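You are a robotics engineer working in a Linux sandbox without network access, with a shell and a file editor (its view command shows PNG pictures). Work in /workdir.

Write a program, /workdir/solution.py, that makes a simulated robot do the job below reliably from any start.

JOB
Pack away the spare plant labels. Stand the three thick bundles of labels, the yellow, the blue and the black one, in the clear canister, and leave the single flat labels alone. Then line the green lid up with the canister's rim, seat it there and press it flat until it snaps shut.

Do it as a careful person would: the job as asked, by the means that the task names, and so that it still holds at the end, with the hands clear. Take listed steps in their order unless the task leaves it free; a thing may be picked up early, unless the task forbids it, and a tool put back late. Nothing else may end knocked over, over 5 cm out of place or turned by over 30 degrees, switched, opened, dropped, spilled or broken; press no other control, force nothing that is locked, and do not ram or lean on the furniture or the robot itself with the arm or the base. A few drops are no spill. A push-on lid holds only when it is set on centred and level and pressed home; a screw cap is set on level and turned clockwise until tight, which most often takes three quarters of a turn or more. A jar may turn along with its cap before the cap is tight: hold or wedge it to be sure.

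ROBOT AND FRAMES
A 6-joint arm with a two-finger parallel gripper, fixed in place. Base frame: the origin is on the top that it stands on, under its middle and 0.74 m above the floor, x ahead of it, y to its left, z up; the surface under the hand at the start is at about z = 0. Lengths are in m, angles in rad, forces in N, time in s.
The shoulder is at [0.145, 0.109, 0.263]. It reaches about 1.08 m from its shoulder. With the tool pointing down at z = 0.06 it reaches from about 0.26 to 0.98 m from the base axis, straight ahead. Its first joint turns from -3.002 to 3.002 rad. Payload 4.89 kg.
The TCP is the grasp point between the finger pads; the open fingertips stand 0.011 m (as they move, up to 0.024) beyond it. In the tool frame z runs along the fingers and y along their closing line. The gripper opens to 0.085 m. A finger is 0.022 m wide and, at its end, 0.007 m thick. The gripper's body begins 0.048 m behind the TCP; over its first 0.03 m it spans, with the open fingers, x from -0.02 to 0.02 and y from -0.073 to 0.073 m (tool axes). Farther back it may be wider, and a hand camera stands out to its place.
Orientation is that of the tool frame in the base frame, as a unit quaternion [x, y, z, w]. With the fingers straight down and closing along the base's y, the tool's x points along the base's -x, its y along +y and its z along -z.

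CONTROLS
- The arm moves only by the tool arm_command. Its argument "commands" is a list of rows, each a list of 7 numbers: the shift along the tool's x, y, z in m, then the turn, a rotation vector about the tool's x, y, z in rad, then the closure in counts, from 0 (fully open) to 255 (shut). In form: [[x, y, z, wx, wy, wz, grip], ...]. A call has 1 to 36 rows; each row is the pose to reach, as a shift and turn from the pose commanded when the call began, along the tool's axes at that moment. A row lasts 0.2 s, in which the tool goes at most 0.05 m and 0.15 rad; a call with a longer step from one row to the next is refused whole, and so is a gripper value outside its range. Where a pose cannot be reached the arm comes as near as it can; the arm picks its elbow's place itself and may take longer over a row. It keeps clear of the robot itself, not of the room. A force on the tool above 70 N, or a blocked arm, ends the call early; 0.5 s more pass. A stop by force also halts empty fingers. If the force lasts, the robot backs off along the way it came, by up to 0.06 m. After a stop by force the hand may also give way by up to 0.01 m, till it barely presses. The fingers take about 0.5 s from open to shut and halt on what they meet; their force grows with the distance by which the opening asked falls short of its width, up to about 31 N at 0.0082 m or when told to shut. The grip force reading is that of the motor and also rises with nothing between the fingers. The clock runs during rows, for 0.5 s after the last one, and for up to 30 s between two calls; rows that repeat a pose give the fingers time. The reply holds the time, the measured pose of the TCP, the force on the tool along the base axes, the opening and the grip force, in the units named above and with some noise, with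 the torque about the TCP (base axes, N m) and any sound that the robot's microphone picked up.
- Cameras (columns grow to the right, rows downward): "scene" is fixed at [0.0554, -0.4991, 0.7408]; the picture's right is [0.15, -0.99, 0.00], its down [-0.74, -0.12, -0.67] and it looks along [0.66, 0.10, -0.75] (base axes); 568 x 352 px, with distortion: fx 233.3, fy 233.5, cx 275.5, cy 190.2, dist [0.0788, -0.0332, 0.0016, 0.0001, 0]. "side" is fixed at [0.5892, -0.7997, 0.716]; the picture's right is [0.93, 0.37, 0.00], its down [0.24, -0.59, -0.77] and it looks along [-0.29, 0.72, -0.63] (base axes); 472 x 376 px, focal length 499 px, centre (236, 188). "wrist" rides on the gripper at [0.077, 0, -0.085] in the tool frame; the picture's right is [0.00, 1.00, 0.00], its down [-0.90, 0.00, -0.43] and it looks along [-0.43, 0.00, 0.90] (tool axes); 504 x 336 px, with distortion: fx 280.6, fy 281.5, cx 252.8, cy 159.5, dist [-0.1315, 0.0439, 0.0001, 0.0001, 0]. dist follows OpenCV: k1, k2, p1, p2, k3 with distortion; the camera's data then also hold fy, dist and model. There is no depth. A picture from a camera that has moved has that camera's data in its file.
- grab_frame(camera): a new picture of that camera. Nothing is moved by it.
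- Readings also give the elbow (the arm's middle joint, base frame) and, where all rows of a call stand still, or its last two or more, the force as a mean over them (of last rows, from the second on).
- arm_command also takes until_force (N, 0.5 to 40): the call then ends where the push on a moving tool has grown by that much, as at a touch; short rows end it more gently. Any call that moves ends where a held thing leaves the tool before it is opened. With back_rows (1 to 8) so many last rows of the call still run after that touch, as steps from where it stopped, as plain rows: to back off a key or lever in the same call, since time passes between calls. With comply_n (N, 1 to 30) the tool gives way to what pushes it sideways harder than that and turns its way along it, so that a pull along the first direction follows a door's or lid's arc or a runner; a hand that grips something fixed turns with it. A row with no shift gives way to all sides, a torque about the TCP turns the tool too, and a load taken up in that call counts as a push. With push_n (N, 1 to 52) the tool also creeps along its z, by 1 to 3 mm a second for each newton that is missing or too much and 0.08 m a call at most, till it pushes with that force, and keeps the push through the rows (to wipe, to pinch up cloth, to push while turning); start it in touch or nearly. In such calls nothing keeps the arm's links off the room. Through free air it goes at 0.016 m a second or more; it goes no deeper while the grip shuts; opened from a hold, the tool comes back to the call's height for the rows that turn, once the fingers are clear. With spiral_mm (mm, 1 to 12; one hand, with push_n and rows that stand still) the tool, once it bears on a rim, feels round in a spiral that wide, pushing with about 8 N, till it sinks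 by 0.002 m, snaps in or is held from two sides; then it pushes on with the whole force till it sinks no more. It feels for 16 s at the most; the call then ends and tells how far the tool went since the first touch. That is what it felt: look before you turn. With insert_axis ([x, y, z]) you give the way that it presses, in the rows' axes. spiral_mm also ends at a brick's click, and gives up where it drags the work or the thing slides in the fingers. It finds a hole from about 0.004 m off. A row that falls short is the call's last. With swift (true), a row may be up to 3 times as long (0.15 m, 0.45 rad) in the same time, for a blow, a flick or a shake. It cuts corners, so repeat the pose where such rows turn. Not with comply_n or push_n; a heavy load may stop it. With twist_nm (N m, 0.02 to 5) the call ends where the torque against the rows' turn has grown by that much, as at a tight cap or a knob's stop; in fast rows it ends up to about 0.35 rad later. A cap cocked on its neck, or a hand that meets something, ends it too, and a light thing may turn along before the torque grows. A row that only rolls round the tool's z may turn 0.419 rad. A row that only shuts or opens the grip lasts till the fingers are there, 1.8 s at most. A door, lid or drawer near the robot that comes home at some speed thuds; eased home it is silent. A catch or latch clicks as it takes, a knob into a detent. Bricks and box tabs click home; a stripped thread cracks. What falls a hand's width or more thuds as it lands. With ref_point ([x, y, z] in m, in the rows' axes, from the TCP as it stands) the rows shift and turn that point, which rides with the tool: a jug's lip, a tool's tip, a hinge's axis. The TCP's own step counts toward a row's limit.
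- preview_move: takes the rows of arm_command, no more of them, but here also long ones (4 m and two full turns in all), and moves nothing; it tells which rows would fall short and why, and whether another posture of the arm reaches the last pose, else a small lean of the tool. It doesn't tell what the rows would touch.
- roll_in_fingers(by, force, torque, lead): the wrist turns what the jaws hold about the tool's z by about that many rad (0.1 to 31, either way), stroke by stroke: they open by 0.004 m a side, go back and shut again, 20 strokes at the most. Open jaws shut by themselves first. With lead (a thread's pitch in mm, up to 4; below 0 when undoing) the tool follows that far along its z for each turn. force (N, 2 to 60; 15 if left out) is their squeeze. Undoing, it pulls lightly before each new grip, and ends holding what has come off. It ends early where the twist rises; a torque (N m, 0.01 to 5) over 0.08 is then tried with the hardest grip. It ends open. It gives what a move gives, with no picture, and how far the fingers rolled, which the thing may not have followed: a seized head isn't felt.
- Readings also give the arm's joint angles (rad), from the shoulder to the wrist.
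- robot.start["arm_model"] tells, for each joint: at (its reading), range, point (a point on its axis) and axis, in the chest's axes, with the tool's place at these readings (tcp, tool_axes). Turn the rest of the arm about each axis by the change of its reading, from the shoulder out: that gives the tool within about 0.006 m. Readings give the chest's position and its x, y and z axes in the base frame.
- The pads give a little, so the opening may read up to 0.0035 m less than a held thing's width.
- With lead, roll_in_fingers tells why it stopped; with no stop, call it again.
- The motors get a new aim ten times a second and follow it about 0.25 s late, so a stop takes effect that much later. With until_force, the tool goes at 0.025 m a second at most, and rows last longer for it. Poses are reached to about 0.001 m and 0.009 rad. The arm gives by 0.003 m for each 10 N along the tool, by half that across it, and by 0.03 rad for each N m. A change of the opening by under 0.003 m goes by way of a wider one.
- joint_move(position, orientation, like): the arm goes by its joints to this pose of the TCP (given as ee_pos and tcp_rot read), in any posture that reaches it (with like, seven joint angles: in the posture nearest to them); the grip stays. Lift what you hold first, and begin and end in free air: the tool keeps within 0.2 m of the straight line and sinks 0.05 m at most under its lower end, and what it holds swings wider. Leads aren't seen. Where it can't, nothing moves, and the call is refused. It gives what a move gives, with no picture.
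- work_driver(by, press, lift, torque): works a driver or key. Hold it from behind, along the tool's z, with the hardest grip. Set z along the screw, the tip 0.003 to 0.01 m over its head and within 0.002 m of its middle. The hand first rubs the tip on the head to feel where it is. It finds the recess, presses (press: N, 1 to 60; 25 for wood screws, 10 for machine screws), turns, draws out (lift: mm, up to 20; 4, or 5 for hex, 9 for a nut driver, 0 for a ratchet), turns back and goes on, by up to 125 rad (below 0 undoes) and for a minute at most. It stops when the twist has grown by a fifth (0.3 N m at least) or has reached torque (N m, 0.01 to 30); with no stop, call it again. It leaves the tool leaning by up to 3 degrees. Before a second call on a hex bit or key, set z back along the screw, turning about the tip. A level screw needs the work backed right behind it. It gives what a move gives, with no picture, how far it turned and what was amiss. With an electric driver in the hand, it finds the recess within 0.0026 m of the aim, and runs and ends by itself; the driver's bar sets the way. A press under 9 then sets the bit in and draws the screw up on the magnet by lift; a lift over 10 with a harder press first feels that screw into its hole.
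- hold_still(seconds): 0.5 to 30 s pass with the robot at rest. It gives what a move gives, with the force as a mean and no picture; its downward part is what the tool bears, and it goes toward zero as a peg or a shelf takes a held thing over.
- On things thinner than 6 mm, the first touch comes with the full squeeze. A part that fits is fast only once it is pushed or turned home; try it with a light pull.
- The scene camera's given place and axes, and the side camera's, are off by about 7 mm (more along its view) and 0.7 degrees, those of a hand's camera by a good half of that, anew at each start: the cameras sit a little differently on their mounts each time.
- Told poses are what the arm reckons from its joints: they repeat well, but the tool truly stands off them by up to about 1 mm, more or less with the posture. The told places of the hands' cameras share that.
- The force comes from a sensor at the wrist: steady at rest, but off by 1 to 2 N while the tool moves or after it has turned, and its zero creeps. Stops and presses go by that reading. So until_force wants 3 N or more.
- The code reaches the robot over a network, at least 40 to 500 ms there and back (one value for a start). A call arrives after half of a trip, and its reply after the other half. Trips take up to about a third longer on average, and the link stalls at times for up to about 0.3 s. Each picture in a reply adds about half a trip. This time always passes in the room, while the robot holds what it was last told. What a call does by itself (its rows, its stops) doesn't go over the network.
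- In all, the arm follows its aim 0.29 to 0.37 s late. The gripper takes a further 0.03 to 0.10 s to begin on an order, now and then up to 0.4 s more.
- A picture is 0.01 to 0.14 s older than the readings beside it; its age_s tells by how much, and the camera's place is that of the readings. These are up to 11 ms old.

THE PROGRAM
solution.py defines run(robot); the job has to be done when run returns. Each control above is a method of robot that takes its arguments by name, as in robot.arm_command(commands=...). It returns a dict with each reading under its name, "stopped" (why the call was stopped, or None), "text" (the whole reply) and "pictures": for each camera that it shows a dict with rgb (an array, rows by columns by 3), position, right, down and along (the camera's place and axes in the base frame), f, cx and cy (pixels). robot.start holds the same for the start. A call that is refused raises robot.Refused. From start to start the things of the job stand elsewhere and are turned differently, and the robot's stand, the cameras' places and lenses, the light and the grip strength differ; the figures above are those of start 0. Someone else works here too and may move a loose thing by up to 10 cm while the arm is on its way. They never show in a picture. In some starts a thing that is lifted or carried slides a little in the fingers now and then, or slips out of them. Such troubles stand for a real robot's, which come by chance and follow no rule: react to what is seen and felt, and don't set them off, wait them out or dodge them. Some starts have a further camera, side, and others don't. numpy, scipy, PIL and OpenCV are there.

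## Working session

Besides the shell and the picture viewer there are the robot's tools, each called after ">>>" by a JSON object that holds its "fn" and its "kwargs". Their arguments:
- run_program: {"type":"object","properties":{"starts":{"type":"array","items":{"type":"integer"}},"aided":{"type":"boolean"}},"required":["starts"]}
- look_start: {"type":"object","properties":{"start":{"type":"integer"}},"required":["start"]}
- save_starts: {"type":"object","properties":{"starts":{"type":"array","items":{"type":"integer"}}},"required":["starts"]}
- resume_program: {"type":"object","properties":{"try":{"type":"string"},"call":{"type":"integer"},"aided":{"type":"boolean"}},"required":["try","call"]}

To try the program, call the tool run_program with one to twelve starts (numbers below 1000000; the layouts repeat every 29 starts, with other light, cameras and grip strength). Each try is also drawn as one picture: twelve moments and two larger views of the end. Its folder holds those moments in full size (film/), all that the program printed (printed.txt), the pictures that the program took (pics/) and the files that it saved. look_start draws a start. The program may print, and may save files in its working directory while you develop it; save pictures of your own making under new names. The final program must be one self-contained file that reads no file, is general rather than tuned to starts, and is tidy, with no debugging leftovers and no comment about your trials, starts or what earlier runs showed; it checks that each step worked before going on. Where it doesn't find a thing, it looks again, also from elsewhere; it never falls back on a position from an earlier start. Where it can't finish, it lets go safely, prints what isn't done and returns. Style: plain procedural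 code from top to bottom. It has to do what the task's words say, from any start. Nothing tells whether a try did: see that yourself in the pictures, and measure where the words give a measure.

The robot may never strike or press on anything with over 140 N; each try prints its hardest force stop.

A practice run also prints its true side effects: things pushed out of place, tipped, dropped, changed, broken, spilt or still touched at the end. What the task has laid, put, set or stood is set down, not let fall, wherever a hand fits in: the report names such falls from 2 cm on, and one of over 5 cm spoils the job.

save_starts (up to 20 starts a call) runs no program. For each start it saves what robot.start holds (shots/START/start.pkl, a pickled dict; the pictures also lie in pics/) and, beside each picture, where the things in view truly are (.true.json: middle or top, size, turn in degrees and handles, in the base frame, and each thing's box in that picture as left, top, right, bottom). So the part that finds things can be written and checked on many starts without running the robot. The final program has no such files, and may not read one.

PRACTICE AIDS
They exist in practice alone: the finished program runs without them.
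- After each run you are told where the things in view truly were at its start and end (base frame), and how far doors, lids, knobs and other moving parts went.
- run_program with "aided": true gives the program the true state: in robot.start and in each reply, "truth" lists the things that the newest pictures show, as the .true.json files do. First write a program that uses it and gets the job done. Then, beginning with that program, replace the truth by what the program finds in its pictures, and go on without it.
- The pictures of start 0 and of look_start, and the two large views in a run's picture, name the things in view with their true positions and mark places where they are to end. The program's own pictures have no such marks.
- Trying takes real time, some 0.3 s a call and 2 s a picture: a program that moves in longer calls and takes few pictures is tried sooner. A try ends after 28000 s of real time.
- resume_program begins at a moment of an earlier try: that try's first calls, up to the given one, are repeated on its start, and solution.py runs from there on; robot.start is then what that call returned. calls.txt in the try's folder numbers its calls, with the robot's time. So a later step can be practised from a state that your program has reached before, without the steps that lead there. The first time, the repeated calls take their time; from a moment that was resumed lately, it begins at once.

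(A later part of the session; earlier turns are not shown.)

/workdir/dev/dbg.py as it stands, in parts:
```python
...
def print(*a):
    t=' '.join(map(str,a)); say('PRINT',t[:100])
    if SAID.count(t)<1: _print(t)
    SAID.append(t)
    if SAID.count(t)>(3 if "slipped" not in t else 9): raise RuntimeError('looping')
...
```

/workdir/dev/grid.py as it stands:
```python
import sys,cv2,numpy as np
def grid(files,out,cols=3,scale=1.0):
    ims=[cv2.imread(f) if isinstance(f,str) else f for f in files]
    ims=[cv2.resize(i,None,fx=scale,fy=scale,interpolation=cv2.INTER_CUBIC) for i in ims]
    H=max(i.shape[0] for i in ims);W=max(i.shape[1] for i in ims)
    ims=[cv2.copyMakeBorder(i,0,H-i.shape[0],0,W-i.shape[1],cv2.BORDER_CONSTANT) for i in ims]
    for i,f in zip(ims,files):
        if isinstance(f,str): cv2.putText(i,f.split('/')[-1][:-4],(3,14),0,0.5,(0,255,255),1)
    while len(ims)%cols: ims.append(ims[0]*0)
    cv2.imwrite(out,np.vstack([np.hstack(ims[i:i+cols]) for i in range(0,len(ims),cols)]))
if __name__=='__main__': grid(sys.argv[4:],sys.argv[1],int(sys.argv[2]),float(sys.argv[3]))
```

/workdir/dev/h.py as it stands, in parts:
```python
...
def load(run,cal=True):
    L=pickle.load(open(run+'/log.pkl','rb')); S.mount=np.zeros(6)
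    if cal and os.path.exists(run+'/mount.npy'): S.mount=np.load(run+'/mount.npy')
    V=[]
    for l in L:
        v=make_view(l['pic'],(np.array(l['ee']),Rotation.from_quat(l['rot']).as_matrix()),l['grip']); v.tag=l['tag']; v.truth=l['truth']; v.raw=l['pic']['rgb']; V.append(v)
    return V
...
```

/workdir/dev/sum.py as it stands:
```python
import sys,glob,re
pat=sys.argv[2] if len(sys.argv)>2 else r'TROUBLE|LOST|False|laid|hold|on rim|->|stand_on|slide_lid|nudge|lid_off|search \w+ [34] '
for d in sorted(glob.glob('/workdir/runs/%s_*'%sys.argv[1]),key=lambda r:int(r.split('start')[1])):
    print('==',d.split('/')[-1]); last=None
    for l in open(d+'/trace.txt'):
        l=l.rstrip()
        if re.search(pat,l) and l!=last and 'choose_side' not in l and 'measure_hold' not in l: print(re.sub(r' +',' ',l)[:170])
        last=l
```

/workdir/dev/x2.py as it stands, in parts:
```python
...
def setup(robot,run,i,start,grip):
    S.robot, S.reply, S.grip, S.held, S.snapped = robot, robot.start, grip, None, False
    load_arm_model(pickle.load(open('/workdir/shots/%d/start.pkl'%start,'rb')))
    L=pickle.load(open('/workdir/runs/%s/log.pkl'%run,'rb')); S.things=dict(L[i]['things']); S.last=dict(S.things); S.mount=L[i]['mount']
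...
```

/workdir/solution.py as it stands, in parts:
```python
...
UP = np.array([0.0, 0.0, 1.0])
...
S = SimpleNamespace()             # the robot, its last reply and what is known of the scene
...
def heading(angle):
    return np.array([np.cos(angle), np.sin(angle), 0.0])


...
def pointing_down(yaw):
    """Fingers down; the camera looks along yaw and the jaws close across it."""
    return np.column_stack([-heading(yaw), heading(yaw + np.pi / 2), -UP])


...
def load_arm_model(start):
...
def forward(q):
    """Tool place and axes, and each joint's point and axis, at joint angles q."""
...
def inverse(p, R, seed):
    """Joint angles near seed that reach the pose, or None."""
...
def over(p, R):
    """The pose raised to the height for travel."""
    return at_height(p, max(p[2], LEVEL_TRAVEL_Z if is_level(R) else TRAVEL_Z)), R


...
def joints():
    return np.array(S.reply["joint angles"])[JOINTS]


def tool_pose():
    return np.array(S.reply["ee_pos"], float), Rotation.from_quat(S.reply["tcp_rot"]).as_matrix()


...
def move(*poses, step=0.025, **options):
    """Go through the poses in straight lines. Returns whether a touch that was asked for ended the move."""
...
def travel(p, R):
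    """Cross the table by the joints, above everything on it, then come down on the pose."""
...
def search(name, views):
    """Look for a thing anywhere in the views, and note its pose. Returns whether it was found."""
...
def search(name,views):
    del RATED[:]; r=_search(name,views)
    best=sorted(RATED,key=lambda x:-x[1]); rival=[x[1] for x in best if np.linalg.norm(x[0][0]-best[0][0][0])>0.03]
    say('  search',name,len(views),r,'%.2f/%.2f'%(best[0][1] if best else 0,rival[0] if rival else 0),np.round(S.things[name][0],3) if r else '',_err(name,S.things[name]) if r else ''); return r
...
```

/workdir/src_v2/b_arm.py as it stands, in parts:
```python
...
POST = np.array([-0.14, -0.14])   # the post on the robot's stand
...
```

>>> {"fn": "run_program", "kwargs": {"starts": [100,101,102,103,104,105,106,107,108,109,110,111], "aided": true}}

```text
start 100: the program ran to its end; ended at 438 s after 239 calls; force stops 0; side effects: none; picture: runs/076_start100/film.png
truly, at the start (base frame, m): bundle of plant labels middle [0.55, -0.344, 0.069], turned 91.0 degrees; label canister middle [0.279, -0.41, 0.092], turned 39.0 degrees; bundle of plant labels middle [0.154, -0.273, 0.069], turned 29.0 degrees; bundle of plant labels middle [0.405, -0.136, 0.069], turned 64.0 degrees; canister lid middle [0.523, -0.113, 0.014], turned 135.0 degrees; plant mister trigger middle [0.823, -0.349, 0.18], turned to -0.0 degrees (shut 0.0, open 20.0)
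truly, at the end (base frame, m): bundle of plant labels middle [0.299, -0.432, 0.073], turned 129.0 degrees; label canister middle [0.279, -0.409, 0.092], turned 38.0 degrees; bundle of plant labels middle [0.264, -0.388, 0.073], turned 128.0 degrees; bundle of plant labels middle [0.279, -0.411, 0.073], turned -52.0 degrees; canister lid middle [0.279, -0.409, 0.179], turned 37.0 degrees; plant label middle [0.322, -0.343, 0.001], turned 133.0 degrees; plant label middle [0.342, -0.317, 0.001], turned 140.0 degrees; plant label middle [0.363, -0.291, 0.001], turned 133.0 degrees; plant label middle [0.383, -0.264, 0.001], turned 138.0 degrees; wooden dibber middle [0.49, -0.443, 0.007], turned -141.0 degrees; seed packet middle [0.059, -0.466, 0.001], turned -49.0 degrees
truly, parts that move: plant mister trigger turns from 0 (shut) to 20 (open) degrees: -0 at the start, -0 to -0 on the way, -0 at the end; soil blocker plunger slides from 0 (shut) to 53 (open) mm: -0 at the start, -0 to -0 on the way, -0 at the end
Done: the three bundles stand in the canister, and its lid has snapped shut.

start 101: the program ran to its end; ended at 609 s after 295 calls; force stops 0; side effects: none; picture: runs/076_start101/film.png
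truly, at the start (base frame, m): bundle of plant labels middle [0.683, -0.294, 0.069], turned 90.0 degrees; label canister middle [0.369, -0.547, 0.092], turned -126.0 degrees; bundle of plant labels middle [0.197, -0.501, 0.069], turned 167.0 degrees; bundle of plant labels middle [0.291, -0.236, 0.069], turned 175.0 degrees; canister lid middle [0.523, -0.113, 0.014], turned 135.0 degrees
truly, at the end (base frame, m): bundle of plant labels middle [0.394, -0.565, 0.073], turned 145.0 degrees; label canister middle [0.369, -0.548, 0.092], turned -125.0 degrees; bundle of plant labels middle [0.344, -0.53, 0.073], turned 145.0 degrees; bundle of plant labels middle [0.368, -0.546, 0.073], turned 145.0 degrees; canister lid middle [0.369, -0.548, 0.179], turned -125.0 degrees; marker cap middle [0.457, -0.603, 0.01], turned 131.0 degrees; wooden dibber middle [0.49, -0.443, 0.007], turned -141.0 degrees; plant label middle [0.322, -0.343, 0.001], turned 133.0 degrees; seed packet middle [0.37, -0.786, 0.02], turned 140.0 degrees; plant label middle [0.342, -0.317, 0.001], turned 140.0 degrees
truly, parts that move: plant mister trigger turns from 0 (shut) to 20 (open) degrees: -0 at the start, -0 to -0 on the way, -0 at the end
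the yellow bundle slipped out
Done: the three bundles stand in the canister, and its lid has snapped shut.

start 102: the program ran to its end; ended at 482 s after 240 calls; force stops 0; side effects: none; picture: runs/076_start102/film.png
truly, at the start (base frame, m): bundle of plant labels middle [0.455, -0.091, 0.069], turned 151.0 degrees; label canister middle [0.45, -0.435, 0.092], turned 26.0 degrees; bundle of plant labels middle [0.31, -0.267, 0.069], turned -28.0 degrees; bundle of plant labels middle [0.571, -0.221, 0.069], turned -10.0 degrees; plant label middle [0.413, -0.246, 0.001], turned 140.0 degrees; plant label middle [0.392, -0.272, 0.001], turned 133.0 degrees; plant label middle [0.433, -0.22, 0.001], turned 133.0 degrees; plant label middle [0.454, -0.194, 0.001], turned 138.0 degrees; wooden dibber middle [0.56, -0.373, 0.007], turned -141.0 degrees
truly, at the end (base frame, m): bundle of plant labels middle [0.465, -0.46, 0.073], turned 114.0 degrees; label canister middle [0.451, -0.434, 0.092], turned 25.0 degrees; bundle of plant labels middle [0.44, -0.408, 0.073], turned -66.0 degrees; bundle of plant labels middle [0.452, -0.435, 0.073], turned -65.0 degrees; canister lid middle [0.451, -0.434, 0.179], turned 25.0 degrees; marker cap middle [0.528, -0.532, 0.01], turned 131.0 degrees; wooden dibber middle [0.56, -0.373, 0.007], turned -141.0 degrees; garden marker middle [0.487, -0.567, 0.009], turned 131.0 degrees; plant label middle [0.392, -0.272, 0.001], turned 133.0 degrees; plant label middle [0.413, -0.246, 0.001], turned 140.0 degrees; plant label middle [0.433, -0.22, 0.001], turned 133.0 degrees; plant label middle [0.454, -0.194, 0.001], turned 138.0 degrees
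truly, parts that move: plant mister trigger turns from 0 (shut) to 20 (open) degrees: -0 at the start, -0 to -0 on the way, -0 at the end
Done: the three bundles stand in the canister, and its lid has snapped shut.

start 103: the program ran to its end; ended at 529 s after 255 calls; force stops 0; side effects: none; picture: runs/076_start103/film.png
truly, at the start (base frame, m): bundle of plant labels middle [0.646, -0.484, 0.069], turned -41.0 degrees; label canister middle [0.306, -0.528, 0.092], turned -148.0 degrees; bundle of plant labels middle [0.33, -0.386, 0.069], turned 156.0 degrees; bundle of plant labels middle [0.332, -0.18, 0.069], turned -65.0 degrees
truly, at the end (base frame, m): bundle of plant labels middle [0.324, -0.554, 0.073], turned -56.0 degrees; label canister middle [0.307, -0.529, 0.092], turned -147.0 degrees; bundle of plant labels middle [0.293, -0.507, 0.073], turned 123.0 degrees; bundle of plant labels middle [0.308, -0.531, 0.073], turned -56.0 degrees; canister lid middle [0.307, -0.529, 0.179], turned -146.0 degrees; soil block middle [0.154, -0.663, 0.026], turned 130.0 degrees; garden marker middle [0.487, -0.567, 0.009], turned 131.0 degrees; soil block middle [0.189, -0.703, 0.026], turned 132.0 degrees; soil block middle [0.115, -0.618, 0.026], turned 131.0 degrees; soil block middle [0.225, -0.744, 0.026], turned 131.0 degrees; marker cap middle [0.528, -0.532, 0.01], turned 131.0 degrees; soil block middle [0.117, -0.694, 0.026], turned 132.0 degrees; seed packet middle [0.441, -0.715, 0.02], turned 140.0 degrees; soil block middle [0.153, -0.735, 0.026], turned 131.0 degrees; soil block middle [0.078, -0.649, 0.026], turned 131.0 degrees; seed packet middle [0.129, -0.395, 0.001], turned -49.0 degrees
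truly, parts that move: plant mister trigger turns from 0 (shut) to 20 (open) degrees: -0 at the start, -0 to -0 on the way, -0 at the end
Done: the three bundles stand in the canister, and its lid has snapped shut.

start 104: the program ran to its end; ended at 432 s after 251 calls; force stops 0; side effects: none; picture: runs/076_start104/film.png
truly, at the start (base frame, m): bundle of plant labels middle [0.684, -0.256, 0.069], turned -134.0 degrees; label canister middle [0.42, -0.431, 0.092], turned -157.0 degrees; bundle of plant labels middle [0.286, -0.251, 0.069], turned 59.0 degrees; bundle of plant labels middle [0.334, -0.069, 0.069], turned 126.0 degrees; plant label middle [0.454, -0.194, 0.001], turned 138.0 degrees; plant label middle [0.433, -0.22, 0.001], turned 133.0 degrees; plant label middle [0.413, -0.246, 0.001], turned 140.0 degrees; plant label middle [0.392, -0.272, 0.001], turned 133.0 degrees; canister lid middle [0.594, -0.042, 0.014], turned 135.0 degrees
truly, at the end (base frame, m): bundle of plant labels middle [0.434, -0.457, 0.073], turned 112.0 degrees; label canister middle [0.422, -0.431, 0.092], turned -159.0 degrees; bundle of plant labels middle [0.413, -0.403, 0.073], turned 111.0 degrees; bundle of plant labels middle [0.422, -0.43, 0.073], turned 112.0 degrees; canister lid middle [0.422, -0.431, 0.179], turned 21.0 degrees; marker cap middle [0.528, -0.532, 0.01], turned 131.0 degrees; garden marker middle [0.487, -0.567, 0.009], turned 131.0 degrees; wooden dibber middle [0.56, -0.373, 0.007], turned -141.0 degrees; plant label middle [0.392, -0.272, 0.001], turned 133.0 degrees; plant label middle [0.413, -0.246, 0.001], turned 140.0 degrees; plant label middle [0.433, -0.22, 0.001], turned 133.0 degrees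; plant label middle [0.454, -0.194, 0.001], turned 138.0 degrees
truly, parts that move: plant mister trigger turns from 0 (shut) to 20 (open) degrees: -0 at the start, -0 to -0 on the way, -0 at the end
Done: the three bundles stand in the canister, and its lid has snapped shut.

start 105: the program ran to its end; ended at 654 s after 329 calls; force stops 0; side effects: none; picture: runs/076_start105/film.png
truly, at the start (base frame, m): bundle of plant labels middle [0.77, -0.295, 0.069], turned -8.0 degrees; label canister middle [0.416, -0.436, 0.092], turned -5.0 degrees; bundle of plant labels middle [0.211, -0.337, 0.069], turned -12.0 degrees; bundle of plant labels middle [0.451, -0.154, 0.069], turned 38.0 degrees; wooden dibber middle [0.56, -0.373, 0.007], turned -141.0 degrees; marker cap middle [0.528, -0.532, 0.01], turned 131.0 degrees; garden marker middle [0.487, -0.567, 0.009], turned 131.0 degrees
truly, at the end (base frame, m): bundle of plant labels middle [0.423, -0.409, 0.073], turned -96.0 degrees; label canister middle [0.42, -0.439, 0.092], turned -6.0 degrees; bundle of plant labels middle [0.419, -0.467, 0.073], turned 84.0 degrees; bundle of plant labels middle [0.419, -0.438, 0.073], turned 84.0 degrees; canister lid middle [0.42, -0.439, 0.179], turned 174.0 degrees; marker cap middle [0.528, -0.532, 0.01], turned 131.0 degrees; garden marker middle [0.487, -0.567, 0.009], turned 131.0 degrees; wooden dibber middle [0.56, -0.373, 0.007], turned -141.0 degrees; plant label middle [0.392, -0.272, 0.001], turned 133.0 degrees; plant label middle [0.413, -0.246, 0.001], turned 140.0 degrees; plant label middle [0.433, -0.22, 0.001], turned 133.0 degrees
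truly, parts that move: plant mister trigger turns from 0 (shut) to 20 (open) degrees: -0 at the start, -0 to -0 on the way, -0 at the end; soil blocker plunger slides from 0 (shut) to 53 (open) mm: -0 at the start, -0 to -0 on the way, -0 at the end
the black bundle slipped out
Done: the three bundles stand in the canister, and its lid has snapped shut.

start 106: the program ran to its end; ended at 463 s after 269 calls; force stops 0; side effects: none; picture: runs/076_start106/film.png
truly, at the start (base frame, m): bundle of plant labels middle [0.412, -0.141, 0.069], turned 122.0 degrees; label canister middle [0.272, -0.542, 0.092], turned 75.0 degrees; bundle of plant labels middle [0.211, -0.274, 0.069], turned -7.0 degrees; bundle of plant labels middle [0.496, -0.274, 0.069], turned 133.0 degrees
truly, at the end (base frame, m): bundle of plant labels middle [0.3, -0.55, 0.073], turned 166.0 degrees; label canister middle [0.271, -0.543, 0.092], turned 76.0 degrees; bundle of plant labels middle [0.244, -0.537, 0.073], turned -14.0 degrees; bundle of plant labels middle [0.272, -0.544, 0.073], turned 165.0 degrees; canister lid middle [0.271, -0.543, 0.179], turned -103.0 degrees; soil block middle [0.154, -0.663, 0.026], turned 130.0 degrees; soil block middle [0.115, -0.618, 0.026], turned 131.0 degrees; soil block middle [0.189, -0.703, 0.026], turned 132.0 degrees; soil block middle [0.225, -0.744, 0.026], turned 131.0 degrees; soil block middle [0.117, -0.694, 0.026], turned 132.0 degrees; soil block middle [0.078, -0.649, 0.026], turned 131.0 degrees; soil block middle [0.153, -0.735, 0.026], turned 131.0 degrees; garden marker middle [0.487, -0.567, 0.009], turned 131.0 degrees; seed packet middle [0.129, -0.395, 0.001], turned -49.0 degrees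; soil block middle [0.188, -0.775, 0.026], turned 132.0 degrees; soil block middle [0.08, -0.725, 0.026], turned 130.0 degrees
truly, parts that move: plant mister trigger turns from 0 (shut) to 20 (open) degrees: -0 at the start, -0 to -0 on the way, -0 at the end; soil blocker plunger slides from 0 (shut) to 53 (open) mm: -0 at the start, -0 to -0 on the way, -0 at the end
the blue bundle slipped out
Done: the three bundles stand in the canister, and its lid has snapped shut.

start 107: the program ran to its end; ended at 668 s after 393 calls; force stops 0; side effects: none; picture: runs/076_start107/film.png
truly, at the start (base frame, m): bundle of plant labels middle [0.718, -0.162, 0.069], turned -65.0 degrees; label canister middle [0.324, -0.542, 0.092], turned -58.0 degrees; bundle of plant labels middle [0.285, -0.23, 0.069], turned -8.0 degrees; bundle of plant labels middle [0.31, -0.18, 0.069], turned -6.0 degrees; soil block middle [0.115, -0.618, 0.026], turned 131.0 degrees; soil block middle [0.154, -0.663, 0.026], turned 130.0 degrees; seed packet middle [0.129, -0.395, 0.001], turned -49.0 degrees; soil block middle [0.189, -0.703, 0.026], turned 132.0 degrees
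truly, at the end (base frame, m): bundle of plant labels middle [0.349, -0.526, 0.073], turned -148.0 degrees; label canister middle [0.323, -0.542, 0.092], turned -58.0 degrees; bundle of plant labels middle [0.299, -0.556, 0.073], turned 32.0 degrees; bundle of plant labels middle [0.323, -0.542, 0.073], turned -148.0 degrees; canister lid middle [0.323, -0.542, 0.179], turned 121.0 degrees; garden marker middle [0.487, -0.567, 0.009], turned 131.0 degrees; soil block middle [0.154, -0.663, 0.026], turned 130.0 degrees; soil block middle [0.189, -0.703, 0.026], turned 132.0 degrees; soil block middle [0.115, -0.618, 0.026], turned 131.0 degrees; soil block middle [0.225, -0.744, 0.026], turned 131.0 degrees; marker cap middle [0.528, -0.532, 0.01], turned 131.0 degrees; seed packet middle [0.441, -0.715, 0.02], turned 140.0 degrees; soil block middle [0.117, -0.694, 0.026], turned 132.0 degrees; soil block middle [0.153, -0.735, 0.026], turned 131.0 degrees; seed packet middle [0.382, -0.758, 0.003], turned 79.0 degrees; soil block middle [0.078, -0.649, 0.026], turned 131.0 degrees
truly, parts that move: plant mister trigger turns from 0 (shut) to 20 (open) degrees: -0 at the start, -0 to -0 on the way, -0 at the end
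the blue bundle slipped out
Done: the three bundles stand in the canister, and its lid has snapped shut.

start 108: the program ran to its end; ended at 468 s after 244 calls; force stops 0; side effects: none; picture: runs/076_start108/film.png
truly, at the start (base frame, m): bundle of plant labels middle [0.674, -0.158, 0.069], turned 70.0 degrees; label canister middle [0.318, -0.393, 0.092], turned -155.0 degrees; bundle of plant labels middle [0.204, -0.235, 0.069], turned -120.0 degrees; bundle of plant labels middle [0.38, -0.086, 0.069], turned 141.0 degrees
truly, at the end (base frame, m): bundle of plant labels middle [0.328, -0.419, 0.073], turned -65.0 degrees; label canister middle [0.318, -0.395, 0.092], turned -155.0 degrees; bundle of plant labels middle [0.306, -0.368, 0.073], turned -64.0 degrees; bundle of plant labels middle [0.317, -0.396, 0.073], turned 115.0 degrees; canister lid middle [0.318, -0.395, 0.179], turned 26.0 degrees; plant label middle [0.392, -0.272, 0.001], turned 133.0 degrees; plant label middle [0.413, -0.246, 0.001], turned 140.0 degrees; seed packet middle [0.129, -0.395, 0.001], turned -49.0 degrees; plant label middle [0.433, -0.22, 0.001], turned 133.0 degrees; garden marker middle [0.487, -0.567, 0.009], turned 131.0 degrees; marker cap middle [0.528, -0.532, 0.01], turned 131.0 degrees; plant label middle [0.454, -0.194, 0.001], turned 138.0 degrees
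truly, parts that move: plant mister trigger turns from 0 (shut) to 20 (open) degrees: -0 at the start, -0 to -0 on the way, -0 at the end; soil blocker plunger slides from 0 (shut) to 53 (open) mm: -0 at the start, -0 to -0 on the way, -0 at the end
Done: the three bundles stand in the canister, and its lid has snapped shut.

start 109: the program ran to its end; ended at 450 s after 252 calls; force stops 0; side effects: none; picture: runs/076_start109/film.png
truly, at the start (base frame, m): bundle of plant labels middle [0.716, -0.081, 0.069], turned 104.0 degrees; label canister middle [0.387, -0.471, 0.092], turned 38.0 degrees; bundle of plant labels middle [0.202, -0.237, 0.069], turned 168.0 degrees; bundle of plant labels middle [0.376, -0.085, 0.069], turned 19.0 degrees
truly, at the end (base frame, m): bundle of plant labels middle [0.406, -0.495, 0.073], turned 127.0 degrees; label canister middle [0.388, -0.471, 0.092], turned 36.0 degrees; bundle of plant labels middle [0.372, -0.449, 0.073], turned 126.0 degrees; bundle of plant labels middle [0.39, -0.472, 0.073], turned -54.0 degrees; canister lid middle [0.389, -0.471, 0.18], turned -143.0 degrees; garden marker middle [0.487, -0.567, 0.009], turned 131.0 degrees; marker cap middle [0.528, -0.532, 0.01], turned 131.0 degrees; wooden dibber middle [0.56, -0.373, 0.007], turned -141.0 degrees; plant label middle [0.392, -0.272, 0.001], turned 133.0 degrees; plant label middle [0.413, -0.246, 0.001], turned 140.0 degrees; seed packet middle [0.441, -0.715, 0.02], turned 140.0 degrees
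truly, parts that move: plant mister trigger turns from 0 (shut) to 20 (open) degrees: -0 at the start, -0 to -0 on the way, -0 at the end; soil blocker plunger slides from 0 (shut) to 53 (open) mm: -0 at the start, -0 to -0 on the way, -0 at the end
Done: the three bundles stand in the canister, and its lid has snapped shut.

start 110: the program ran to its end; ended at 319 s after 177 calls; force stops 0; side effects: none; picture: runs/076_start110/film.png
truly, at the start (base frame, m): bundle of plant labels middle [0.311, 0.41, 0.069], turned 27.0 degrees; label canister middle [0.588, 0.191, 0.092], turned -58.0 degrees; bundle of plant labels middle [0.556, 0.074, 0.069], turned 170.0 degrees; bundle of plant labels middle [0.354, 0.051, 0.069], turned 8.0 degrees
truly, at the end (base frame, m): bundle of plant labels middle [0.613, 0.208, 0.073], turned 33.0 degrees; label canister middle [0.588, 0.191, 0.092], turned -58.0 degrees; bundle of plant labels middle [0.561, 0.176, 0.073], turned -148.0 degrees; bundle of plant labels middle [0.587, 0.19, 0.073], turned 33.0 degrees; canister lid middle [0.036, 0.393, 0.014], turned -169.0 degrees; plant label middle [0.335, 0.313, 0.001], turned -132.0 degrees; plant label middle [0.361, 0.292, 0.001], turned -137.0 degrees
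truly, parts that move: soil blocker plunger slides from 0 (shut) to 53 (open) mm: -0 at the start, -0 to -0 on the way, -0 at the end
the arm fell short of a pose
r('looping')
                                                       ^^^^^^^^^^^^^^^^^^^^^^^^^^^^^
RuntimeError: looping

start 111: the program ran to its end; ended at 439 s after 242 calls; force stops 0; side effects: none; picture: runs/076_start111/film.png
truly, at the start (base frame, m): bundle of plant labels middle [0.438, -0.107, 0.069], turned -49.0 degrees; label canister middle [0.299, -0.305, 0.092], turned -151.0 degrees; bundle of plant labels middle [0.214, -0.415, 0.069], turned 34.0 degrees; bundle of plant labels middle [0.332, -0.057, 0.069], turned 157.0 degrees
truly, at the end (base frame, m): bundle of plant labels middle [0.313, -0.331, 0.073], turned -61.0 degrees; label canister middle [0.299, -0.305, 0.092], turned -151.0 degrees; bundle of plant labels middle [0.284, -0.283, 0.073], turned 120.0 degrees; bundle of plant labels middle [0.301, -0.305, 0.073], turned 119.0 degrees; canister lid middle [0.299, -0.305, 0.18], turned 30.0 degrees; plant label middle [0.392, -0.272, 0.001], turned 133.0 degrees; plant label middle [0.413, -0.246, 0.001], turned 140.0 degrees; plant label middle [0.433, -0.22, 0.001], turned 133.0 degrees; plant label middle [0.454, -0.194, 0.001], turned 138.0 degrees; seed packet middle [0.129, -0.395, 0.001], turned -49.0 degrees
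truly, parts that move: plant mister trigger turns from 0 (shut) to 20 (open) degrees: -0 at the start, -0 to -0 on the way, -0 at the end
Done: the three bundles stand in the canister, and its lid has snapped shut.
```

```bash
cd /workdir && python3 dev/sum.py 076 'TROUBLE|on rim|nudge|lid_off' | sed 's/ | lid.*//' | cut -c1-100; echo; tail -32 runs/076_start110/trace.txt | cut -c1-120 | head -22
```

```text
== 076_start100
36 333s on rim [ -4.6 9.2 -17.2] -41.9 t0.6 true [ -4 9 -18] -41 t0
40 374s on rim [ -1.7 1.2 -16.9] -13.5 t0.6 true [ -1 2 -18] -14 t0
41 389s on rim variant 1 fingers along x
44 416s on rim [ 0.1 -0.6 1. ] 1.0 t0.4 true [0 0 0] 1 t0
== 076_start101
23 196s TROUBLE the yellow bundle slipped out
46 485s on rim [ 6.9 -6.9 -16.5] 38.0 t0.5 true [ 7 -7 -18] 37 t0
50 534s on rim [ -0. 0. -16.5] 12.1 t0.5 true [ 0 -1 -18] 12 t0
51 552s on rim variant 0 fingers along x
54 583s on rim [0.5 0.1 1.5] -0.5 t0.9 true [0 0 0] 1 t0
== 076_start102
36 370s on rim [ -2.4 11.6 -16.9] -44.8 t0.6 true [ -2 12 -18] -44 t0
40 414s on rim [ -0.3 1.8 -16.7] -14.1 t0.4 true [ 0 2 -18] -14 t0
41 431s on rim variant 1 fingers along x
44 458s on rim [-0.2 -0.7 1.4] 0.5 t0.4 true [0 0 0] 0 t0
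== 076_start103
36 391s on rim [ 9.6 -8. -16.6] 32.5 t1.1 true [ 10 -7 -18] 32 t0
40 439s on rim [ 1.3 0.8 -16.7] 13.3 t1.2 true [ 1 1 -18] 13 t0
41 457s on rim variant 2 fingers along x
44 504s on rim [ 0.1 -0.4 1. ] -0.8 t1.2 true [0 0 0] -1 t0
== 076_start104
36 318s on rim [ -4.5 5.9 -17.6] -40.8 t0.6 true [ -4 6 -18] -41 t0
40 358s on rim [ 0.5 0.6 -17.4] -14.7 t0.6 true [ 1 1 -18] -15 t0
41 372s on rim variant 2 fingers along x
44 411s on rim [-0. -0.1 0.5] 0.8 t0.3 true [0 0 0] 0 t0
== 076_start105
26 230s TROUBLE the black bundle slipped out
46 481s on rim [ 11.9 -3.2 -17.3] -26.1 t0.9 true [ 13 -3 -18] -27 t0
50 525s on rim [ 0.6 0.9 -16.8] -14.3 t1.2 true [ 1 1 -18] -14 t0
51 543s on rim variant 2 fingers along x
54 585s on rim [-0.1 2.4 -5.6] -1.1 t6.9 true [ 1 3 -7] -1 t10
54 585s nudge_lid
58 629s on rim [-0.8 -0.3 0.6] -0.7 t1.2 true [ 0 -1 0] 0 t0
== 076_start106
22 151s TROUBLE the blue bundle slipped out
41 361s on rim [ 5.3 0.7 -17.6] 64.2 t1.2 true [ 4 1 -18] 63 t0
45 403s on rim [ 0.5 1.1 -17.6] 18.6 t0.8 true [ 0 2 -18] 18 t0
46 418s on rim variant 1 fingers along y
49 442s on rim [ 0.1 -0. -0.1] 0.5 t1.3 true [0 0 0] -1 t0
== 076_start107
22 161s TROUBLE the blue bundle slipped out
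46 294s TROUBLE the blue bundle slipped out
70 568s on rim [ -1.2 1.7 -17.3] 38.0 t1.0 true [ -2 2 -18] 38 t0
74 608s on rim [ 0.2 -0.3 -17.3] 15.1 t1.0 true [ -1 -1 -18] 14 t0
75 622s on rim variant 0 fingers along y
78 648s on rim [ 0.9 -0.6 0.4] 0.9 t1.4 true [ 0 -1 0] 1 t0
== 076_start108
36 357s on rim [ -4. 9.4 -16.6] 37.6 t1.4 true [ -3 9 -18] 38 t0
40 401s on rim [ -0.8 0.2 -16.6] 13.6 t1.5 true [ -1 0 -18] 13 t0
41 417s on rim variant 1 fingers along x
44 445s on rim [-0.1 0.3 1.7] -1.1 t1.1 true [0 0 0] -1 t0
== 076_start109
36 337s on rim [ 10.5 -9.3 -16.8] -67.0 t0.7 true [ 11 -9 -18] -67 t0
40 377s on rim [ 0. 0.5 -16.8] -13.0 t1.3 true [ 0 0 -18] -14 t0
41 391s on rim variant 2 fingers along x
44 428s on rim [-0.1 -0. 1.2] -0.3 t0.8 true [-1 0 0] -1 t0
== 076_start110
35 314s TROUBLE the arm fell short of a pose
35 318s TROUBLE the arm fell short of a pose
== 076_start111
36 334s on rim [ -5.5 11.3 -17.1] 38.2 t0.7 true [ -4 11 -18] 38 t0
40 376s on rim [ 0.3 1.3 -17.2] 12.3 t0.7 true [ 1 1 -18] 14 t0
41 391s on rim variant 1 fingers along x
44 417s on rim [-0.5 -0.1 0.8] -1.8 t0.6 true [0 0 0] -1 t0

35 319s Traceback (most recent call last):
  File "solution.py", line 1418, in attempt
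    return step(*arguments)
  File "solution.py", line 1402, in draw_back
    move(shifted(tool_pose(), [0, 0, -0.03]), step=0.01)
    ~~~~^^^^^^^^^^^^^^^^^^^^^^^^^^^^^^^^^^^^^^^^^^^^^^^^
  File "solution.py", line 256, in move
    stopped = follow(path(poses, step), **options)
  File "solution.py", line 239, in follow
    raise Trouble("the arm fell short of a pose")
<run_path>.Trouble: the arm fell short of a pose

During handling of the above exception, another exception occurred:

Traceback (most recent call last):
  File "solution.py", line 1526, in run
    try: _run(robot)
         ~~~~^^^^^^^
  File "solution.py", line 1451, in run
    if missing or not persist(close):
                      ~~~~~~~^^^^^^^
  File "solution.py", line 1433, in persist
```

View /workdir/runs/076_start110/film.png

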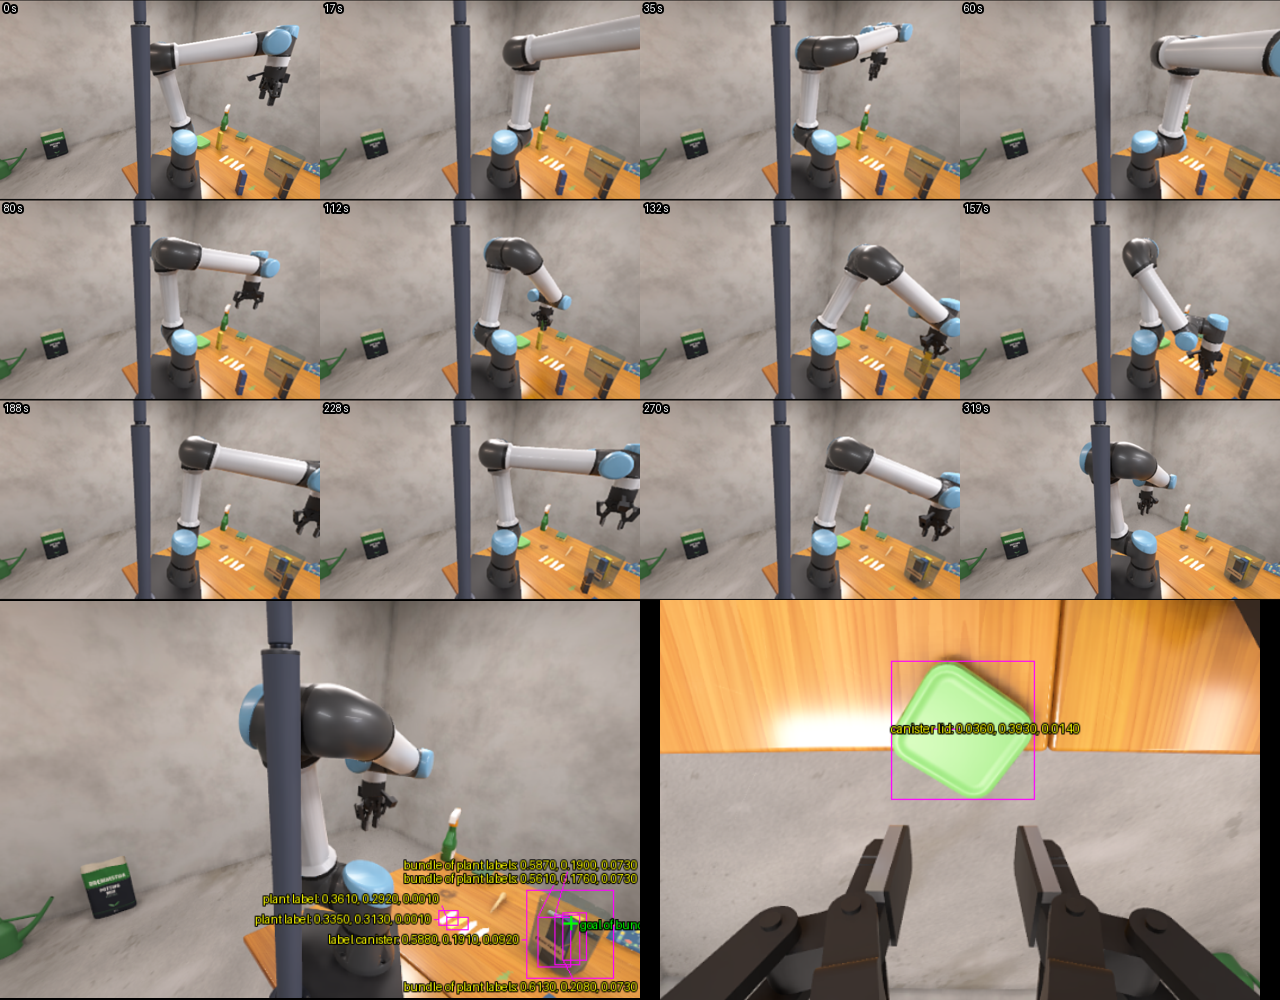

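```bash
cd /workdir && grep -v '^  \|^$' runs/076_start110/trace.txt | grep -v search | sed -n '20,50p' | cut -c1-110; tail -22 runs/076_start110/calls.txt | cut -c1-200; python3 - <<'E'
import pickle,numpy as np
L=pickle.load(open('runs/076_start110/log.pkl','rb'))
for l in L[-3:]: print(l['tag'],l['time'],np.round(l['ee'],3),np.round(l['q'],2))
E
```

```text
25 191s   confirm black 0.76 e[0 1 0] y-0.4 t0/0 
26 194s   confirm black 0.72 e[1 1 0] y-0.3 t0/0 
26 198s stand_on_table
29 231s   confirm canister 0.64 e[0 1 0] y0.6 t0/0 
29 231s   confirm yellow 0.82 e[-1  0  0] y0.2 t0/0 
29 231s   confirm blue 0.80 e[1 1 0] y-0.6 t0/0 
29 231s pick_bundle black
30 241s   confirm black 0.86 e[1 1 0] y-0.1 t0/0 
31 244s   confirm black 0.84 e[1 1 0] y-0.1 t0/0 
31 248s put_in_canister
32 253s   confirm canister 0.60 e[0 1 0] y0.5 t0/0 
33 271s   confirm canister 0.55 e[0 1 0] y1.5 t0/0 
33 271s   confirm yellow 0.75 e[-1  0  0] y0.2 t0/0 
33 271s   confirm blue 0.68 e[0 1 0] y-0.3 t0/0 
33 271s   confirm black 0.82 e[1 1 0] y0.8 t0/0 
33 271s fetch_lid
33 271s slide_lid
34 290s   confirm lid 0.85 e[ 0 -1 -1] y0.2 t0/0 
35 309s   confirm lid 0.81 e[-1  0 -1] y-0.0 t0/0 
35 309s fetch_lid
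35 314s   TROUBLE the arm fell short of a pose
35 314s PRINT the arm fell short of a pose
35 315s PRINT the arm fell short of a pose
35 315s fetch_lid
35 318s   TROUBLE the arm fell short of a pose
35 318s PRINT the arm fell short of a pose
35 319s PRINT the arm fell short of a pose
35 319s Traceback (most recent call last):
<run_path>.Trouble: the arm fell short of a pose
During handling of the above exception, another exception occurred:
Traceback (most recent call last):
156 281.0 s arm_command
157 282.7 s arm_command
158 284.6 s joint_move
159 286.5 s joint_move
160 289.0 s arm_command
161 290.0 s arm_command
162 290.1 s grab_frame
163 291.7 s arm_command
164 293.9 s arm_command
165 295.9 s arm_command
166 297.4 s arm_command
167 304.8 s arm_command
168 306.3 s arm_command
169 308.2 s arm_command
170 309.2 s arm_command
171 309.3 s grab_frame
172 312.3 s arm_command
173 314.0 s arm_command
174 315.0 s arm_command
175 317.5 s arm_command
176 318.5 s arm_command
177 319.4 s arm_command
put_in_canister 271.4 [0.563 0.176 0.3  ] [ 0.08  0.12  0.    1.82  1.94  1.57 -0.48]
hover_over_lid 290.0 [0.185 0.451 0.183] [ 1.01  0.13  0.    2.16  2.29  1.58 -1.94]
slide_lid 309.2 [0.055 0.37  0.194] [ 1.21 -0.14  0.    2.4   2.26  1.57 -1.14]
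```

```bash
cd /workdir && cat > dev/x3.py <<'E'
def run(robot):
    setup(robot,'076_start110',35,110%29,0)
    print(S.reply['ee_pos'],S.reply['elbow'] if 'elbow' in S.reply else '')
    r=robot.preview_move(commands=[[0,0,-0.02*k,0,0,0,0] for k in range(1,11)]); print(r['text'][:700])
    try: move(over(*tool_pose()))
    except Trouble as e: print(e)
    print(S.reply['text'][:900])
    np.set_printoptions(precision=3); print(forward(joints())[2])
E
ls shots | tr '\n' ' '; cat src/*.py dev/x2.py dev/x3.py > solution.py
```

```text
0 1 10 11 12 13 14 15 16 17 18 19 2 20 21 22 23 24 25 26 27 28 29 3 30 31 32 33 34 35 36 37 38 39 4 5 6 7 8 9 
```

>>> {"fn": "resume_program", "kwargs": {"try": "076_start110", "call": 171, "aided": true}}

```text
start 110: the program ran to its end; ended at 311 s after 2 calls; force stops 0; side effects: none; picture: runs/077_start110/film.png
truly, at the start (base frame, m): bundle of plant labels middle [0.311, 0.41, 0.069], turned 27.0 degrees; label canister middle [0.588, 0.191, 0.092], turned -58.0 degrees; bundle of plant labels middle [0.556, 0.074, 0.069], turned 170.0 degrees; bundle of plant labels middle [0.354, 0.051, 0.069], turned 8.0 degrees
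truly, at the end (base frame, m): bundle of plant labels middle [0.613, 0.208, 0.073], turned 33.0 degrees; label canister middle [0.588, 0.191, 0.092], turned -58.0 degrees; bundle of plant labels middle [0.561, 0.176, 0.073], turned -148.0 degrees; bundle of plant labels middle [0.587, 0.19, 0.073], turned 33.0 degrees; canister lid middle [0.036, 0.393, 0.014], turned -169.0 degrees; plant label middle [0.335, 0.313, 0.001], turned -132.0 degrees; plant label middle [0.361, 0.292, 0.001], turned -137.0 degrees
truly, parts that move: soil blocker plunger slides from 0 (shut) to 53 (open) mm: -0 at the start, -0 to -0 on the way, -0 at the end
[0.0552, 0.37, 0.1937] [0.0331, -0.053, 0.684]
would fall short: row 6, 7, 8, 9, 10 (row 6: the arm would meet the robot's body; short by 0.021 m and 0.0 rad; another posture of the arm reaches the last pose)
the arm fell short of a pose
time: 311.3
ee_pos: [0.0554, 0.3705, 0.2929]
tcp_rot: [0.923, -0.384, 0.0, -0.001]
wrist_force: [-0.5, 0.0, -0.7]
wrist_torque: [0.02, -0.07, -0.02]
grip_width: 0.0851
gripper_force: 0.1
joint angles: [1.211, -0.295, 0.0, 2.217, 1.925, 1.569, -1.141]
elbow: [0.0101, -0.113, 0.67]
out of reach, approached as far as the arm can: row 5 (row 5: the arm would meet the robot's body; short by 0.017 m and 0.0 rad)
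joints allow a turn about the tool's z of: [4.189, -1.92]
chest position: [0.0001, -0.0002, 0.2631]
chest axes: [[1.0, 0.0, 0.0], [0.0, 1.0, 0.0], [0.0, 0.0, 1.0]]
[[ 0.06  -0.     0.263]
 [-0.069  0.048  0.263]
 [ 0.01  -0.113  0.67 ]
 [ 0.14   0.231  0.535]
 [ 0.021  0.276  0.535]
 [ 0.056  0.37   0.435]]
```

```bash
cd /workdir && cat > dev/x3.py <<'E'
import re
def run(robot):
    S.robot, S.reply, S.grip, S.held, S.snapped = robot, robot.start, 0, None, False
    load_arm_model(robot.start); out=[]
    for b in np.arange(-1.5,2.3,0.25):
        for z in (0.38,0.5):
            p=0.55*heading(b)+z*UP; R=pointing_down(b+np.pi/2)
            try: travel(p,R)
            except Trouble as e: print('%.2f'%b,e); continue
            d=R.T@-heading(b)
            t=robot.preview_move(commands=[[*map(float,d*0.01*k),0,0,0,0] for k in range(1,37)])['text']
            m=re.search(r'fall short: row (\d+)[^(]*\(([^;]*)',t)
            k=int(m.group(1)) if m else 37
            q=inverse(p-heading(b)*0.01*(k-0.5),R,joints()); out.append((b,z,k,q,m and m.group(2)))
    pickle.dump(out,open('post.pkl','wb'))
E
cat src/*.py dev/x2.py dev/x3.py > solution.py
```

```text
(no output)
```

>>> {"fn": "run_program", "kwargs": {"starts": [23], "aided": true}}

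```text
start 23: the program ran to its end; ended at 45 s after 65 calls; force stops 0; side effects: none; picture: runs/078_start23/film.png
truly, at the start (base frame, m): bundle of plant labels middle [0.311, 0.41, 0.069], turned 27.0 degrees; label canister middle [0.588, 0.191, 0.092], turned -58.0 degrees; bundle of plant labels middle [0.556, 0.074, 0.069], turned 170.0 degrees; bundle of plant labels middle [0.354, 0.051, 0.069], turned 8.0 degrees
truly, at the end (base frame, m): bundle of plant labels middle [0.311, 0.41, 0.069], turned 27.0 degrees; label canister middle [0.588, 0.191, 0.092], turned -58.0 degrees; bundle of plant labels middle [0.556, 0.074, 0.069], turned 170.0 degrees; bundle of plant labels middle [0.354, 0.051, 0.069], turned 8.0 degrees
truly, parts that move: soil blocker plunger slides from 0 (shut) to 53 (open) mm: -0 at the start, -0 to -0 on the way, -0 at the end; plant mister trigger turns from 0 (shut) to 20 (open) degrees: -0 at the start, -0 to -0 on the way, -0 at the end
```

```bash
cd /workdir && cat > dev/t38.py <<'E'
exec(open('/workdir/dev/h.py').read())
load_arm_model(pickle.load(open('/workdir/shots/23/start.pkl','rb')))
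for b,z,k,q,why in pickle.load(open('runs/078_start23/post.pkl','rb')):
    if q is None: print('%.2f %.2f r=%.2f'%(b,z,0.55-0.01*k),None,why); continue
    p,R,P,A=forward(q); ax=A[2]*np.sign(A[2]@(P[1]-P[0]))
    print('%.2f %.2f r=%.2f'%(b,z,0.55-0.01*k),np.round(q[:3],2),np.round(P[2],3),'d %.3f'%np.hypot(*P[2,:2]-POST),np.round([np.hypot(*(P[2]+s*ax)[:2]-POST) for s in (0.05,0.1,0.15)],3),(why or '')[-32:])
print(S.arm.points,S.arm.axes)
E
python3 dev/t38.py
```

```text
-1.50 0.38 r=0.44 None row 11: the arm would meet the robot's body
-1.50 0.50 r=0.44 None row 11: the arm would meet the robot's body
-1.25 0.38 r=0.18 None None
-1.25 0.50 r=0.18 None None
-1.00 0.38 r=0.18 None None
-1.00 0.50 r=0.18 None None
-0.75 0.38 r=0.18 None None
-0.75 0.50 r=0.18 None None
-0.50 0.38 r=0.18 None None
-0.50 0.50 r=0.18 None None
-0.25 0.38 r=0.18 None None
-0.25 0.50 r=0.18 None None
0.00 0.38 r=0.19 None row 36: joint 6 at its end (1 is at the shoulder)
0.00 0.50 r=0.19 None row 36: joint 6 at its end (1 is at the shoulder)
0.25 0.38 r=0.18 None None
0.25 0.50 r=0.18 None None
0.50 0.38 r=0.18 [-0.71 -1.25  2.21] [-0.24   0.269  0.398] d 0.421 [0.452 0.486 0.523] 
0.50 0.50 r=0.18 [-0.71 -1.05  1.87] [-0.213  0.247  0.475] d 0.393 [0.426 0.462 0.5  ] 
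0.75 0.38 r=0.18 [-0.11 -1.14  2.23] [-0.323  0.051  0.439] d 0.264 [0.299 0.337 0.378] 
0.75 0.50 r=0.18 [-0.11 -0.97  1.89] [-0.287  0.047  0.503] d 0.238 [0.276 0.317 0.36 ] 
1.00 0.38 r=0.41 [ 0.78 -0.3   1.99] [-0.035 -0.084  0.668] d 0.118 [0.115 0.131 0.162]  arm would meet the robot's body
1.00 0.50 r=0.40 [ 0.77 -0.32  1.7 ] [-0.04  -0.088  0.666] d 0.112 [0.109 0.127 0.16 ]  arm would meet the robot's body
1.25 0.38 r=0.40 [ 1.05 -0.29  1.99] [-0.007 -0.103  0.67 ] d 0.138 [0.109 0.099 0.112]  arm would meet the robot's body
1.25 0.50 r=0.40 [ 1.05 -0.28  1.67] [-0.005 -0.1    0.671] d 0.141 [0.112 0.102 0.116]  arm would meet the robot's body
1.50 0.38 r=0.37 [ 1.3  -0.33  2.01] [ 0.016 -0.132  0.665] d 0.156 [0.11  0.069 0.05 ]  arm would meet the robot's body
1.50 0.50 r=0.37 [ 1.3  -0.32  1.7 ] [ 0.017 -0.127  0.666] d 0.158 [0.112 0.073 0.055]  arm would meet the robot's body
1.75 0.38 r=0.18 [ 1.33 -0.88  2.22] [-0.025 -0.316  0.534] d 0.211 [0.177 0.154 0.144] 
1.75 0.50 r=0.18 [ 1.33 -0.77  1.88] [-0.017 -0.286  0.568] d 0.191 [0.154 0.125 0.113] 
2.00 0.38 r=0.18 [ 1.59 -0.83  2.22] [ 0.059 -0.314  0.549] d 0.265 [0.23  0.202 0.184] 
2.00 0.50 r=0.18 [ 1.59 -0.74  1.87] [ 0.059 -0.285  0.578] d 0.246 [0.209 0.177 0.156] 
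2.25 0.38 r=0.18 [ 1.83 -0.79  2.21] [ 0.131 -0.295  0.561] d 0.312 [0.278 0.251 0.23 ] 
2.25 0.50 r=0.18 [ 1.83 -0.71  1.87] [ 0.124 -0.268  0.586] d 0.293 [0.258 0.227 0.205] 
[[ 0.0603 -0.0001  0.2629]
 [ 0.1011  0.1317  0.2629]
 [ 0.0382  0.0141  0.6872]
 [ 0.4124 -0.1017  0.7022]
 [ 0.4499  0.0196  0.7022]
 [ 0.5455 -0.0101  0.6023]] [[ 0.          0.          1.        ]
 [ 0.29560333  0.95531077  0.        ]
 [ 0.29560333  0.95531077  0.        ]
 [-0.29560333 -0.95531077  0.        ]
 [-0.95531075  0.29560333 -0.0002    ]
 [ 0.         -0.0007     -0.99999976]]
```

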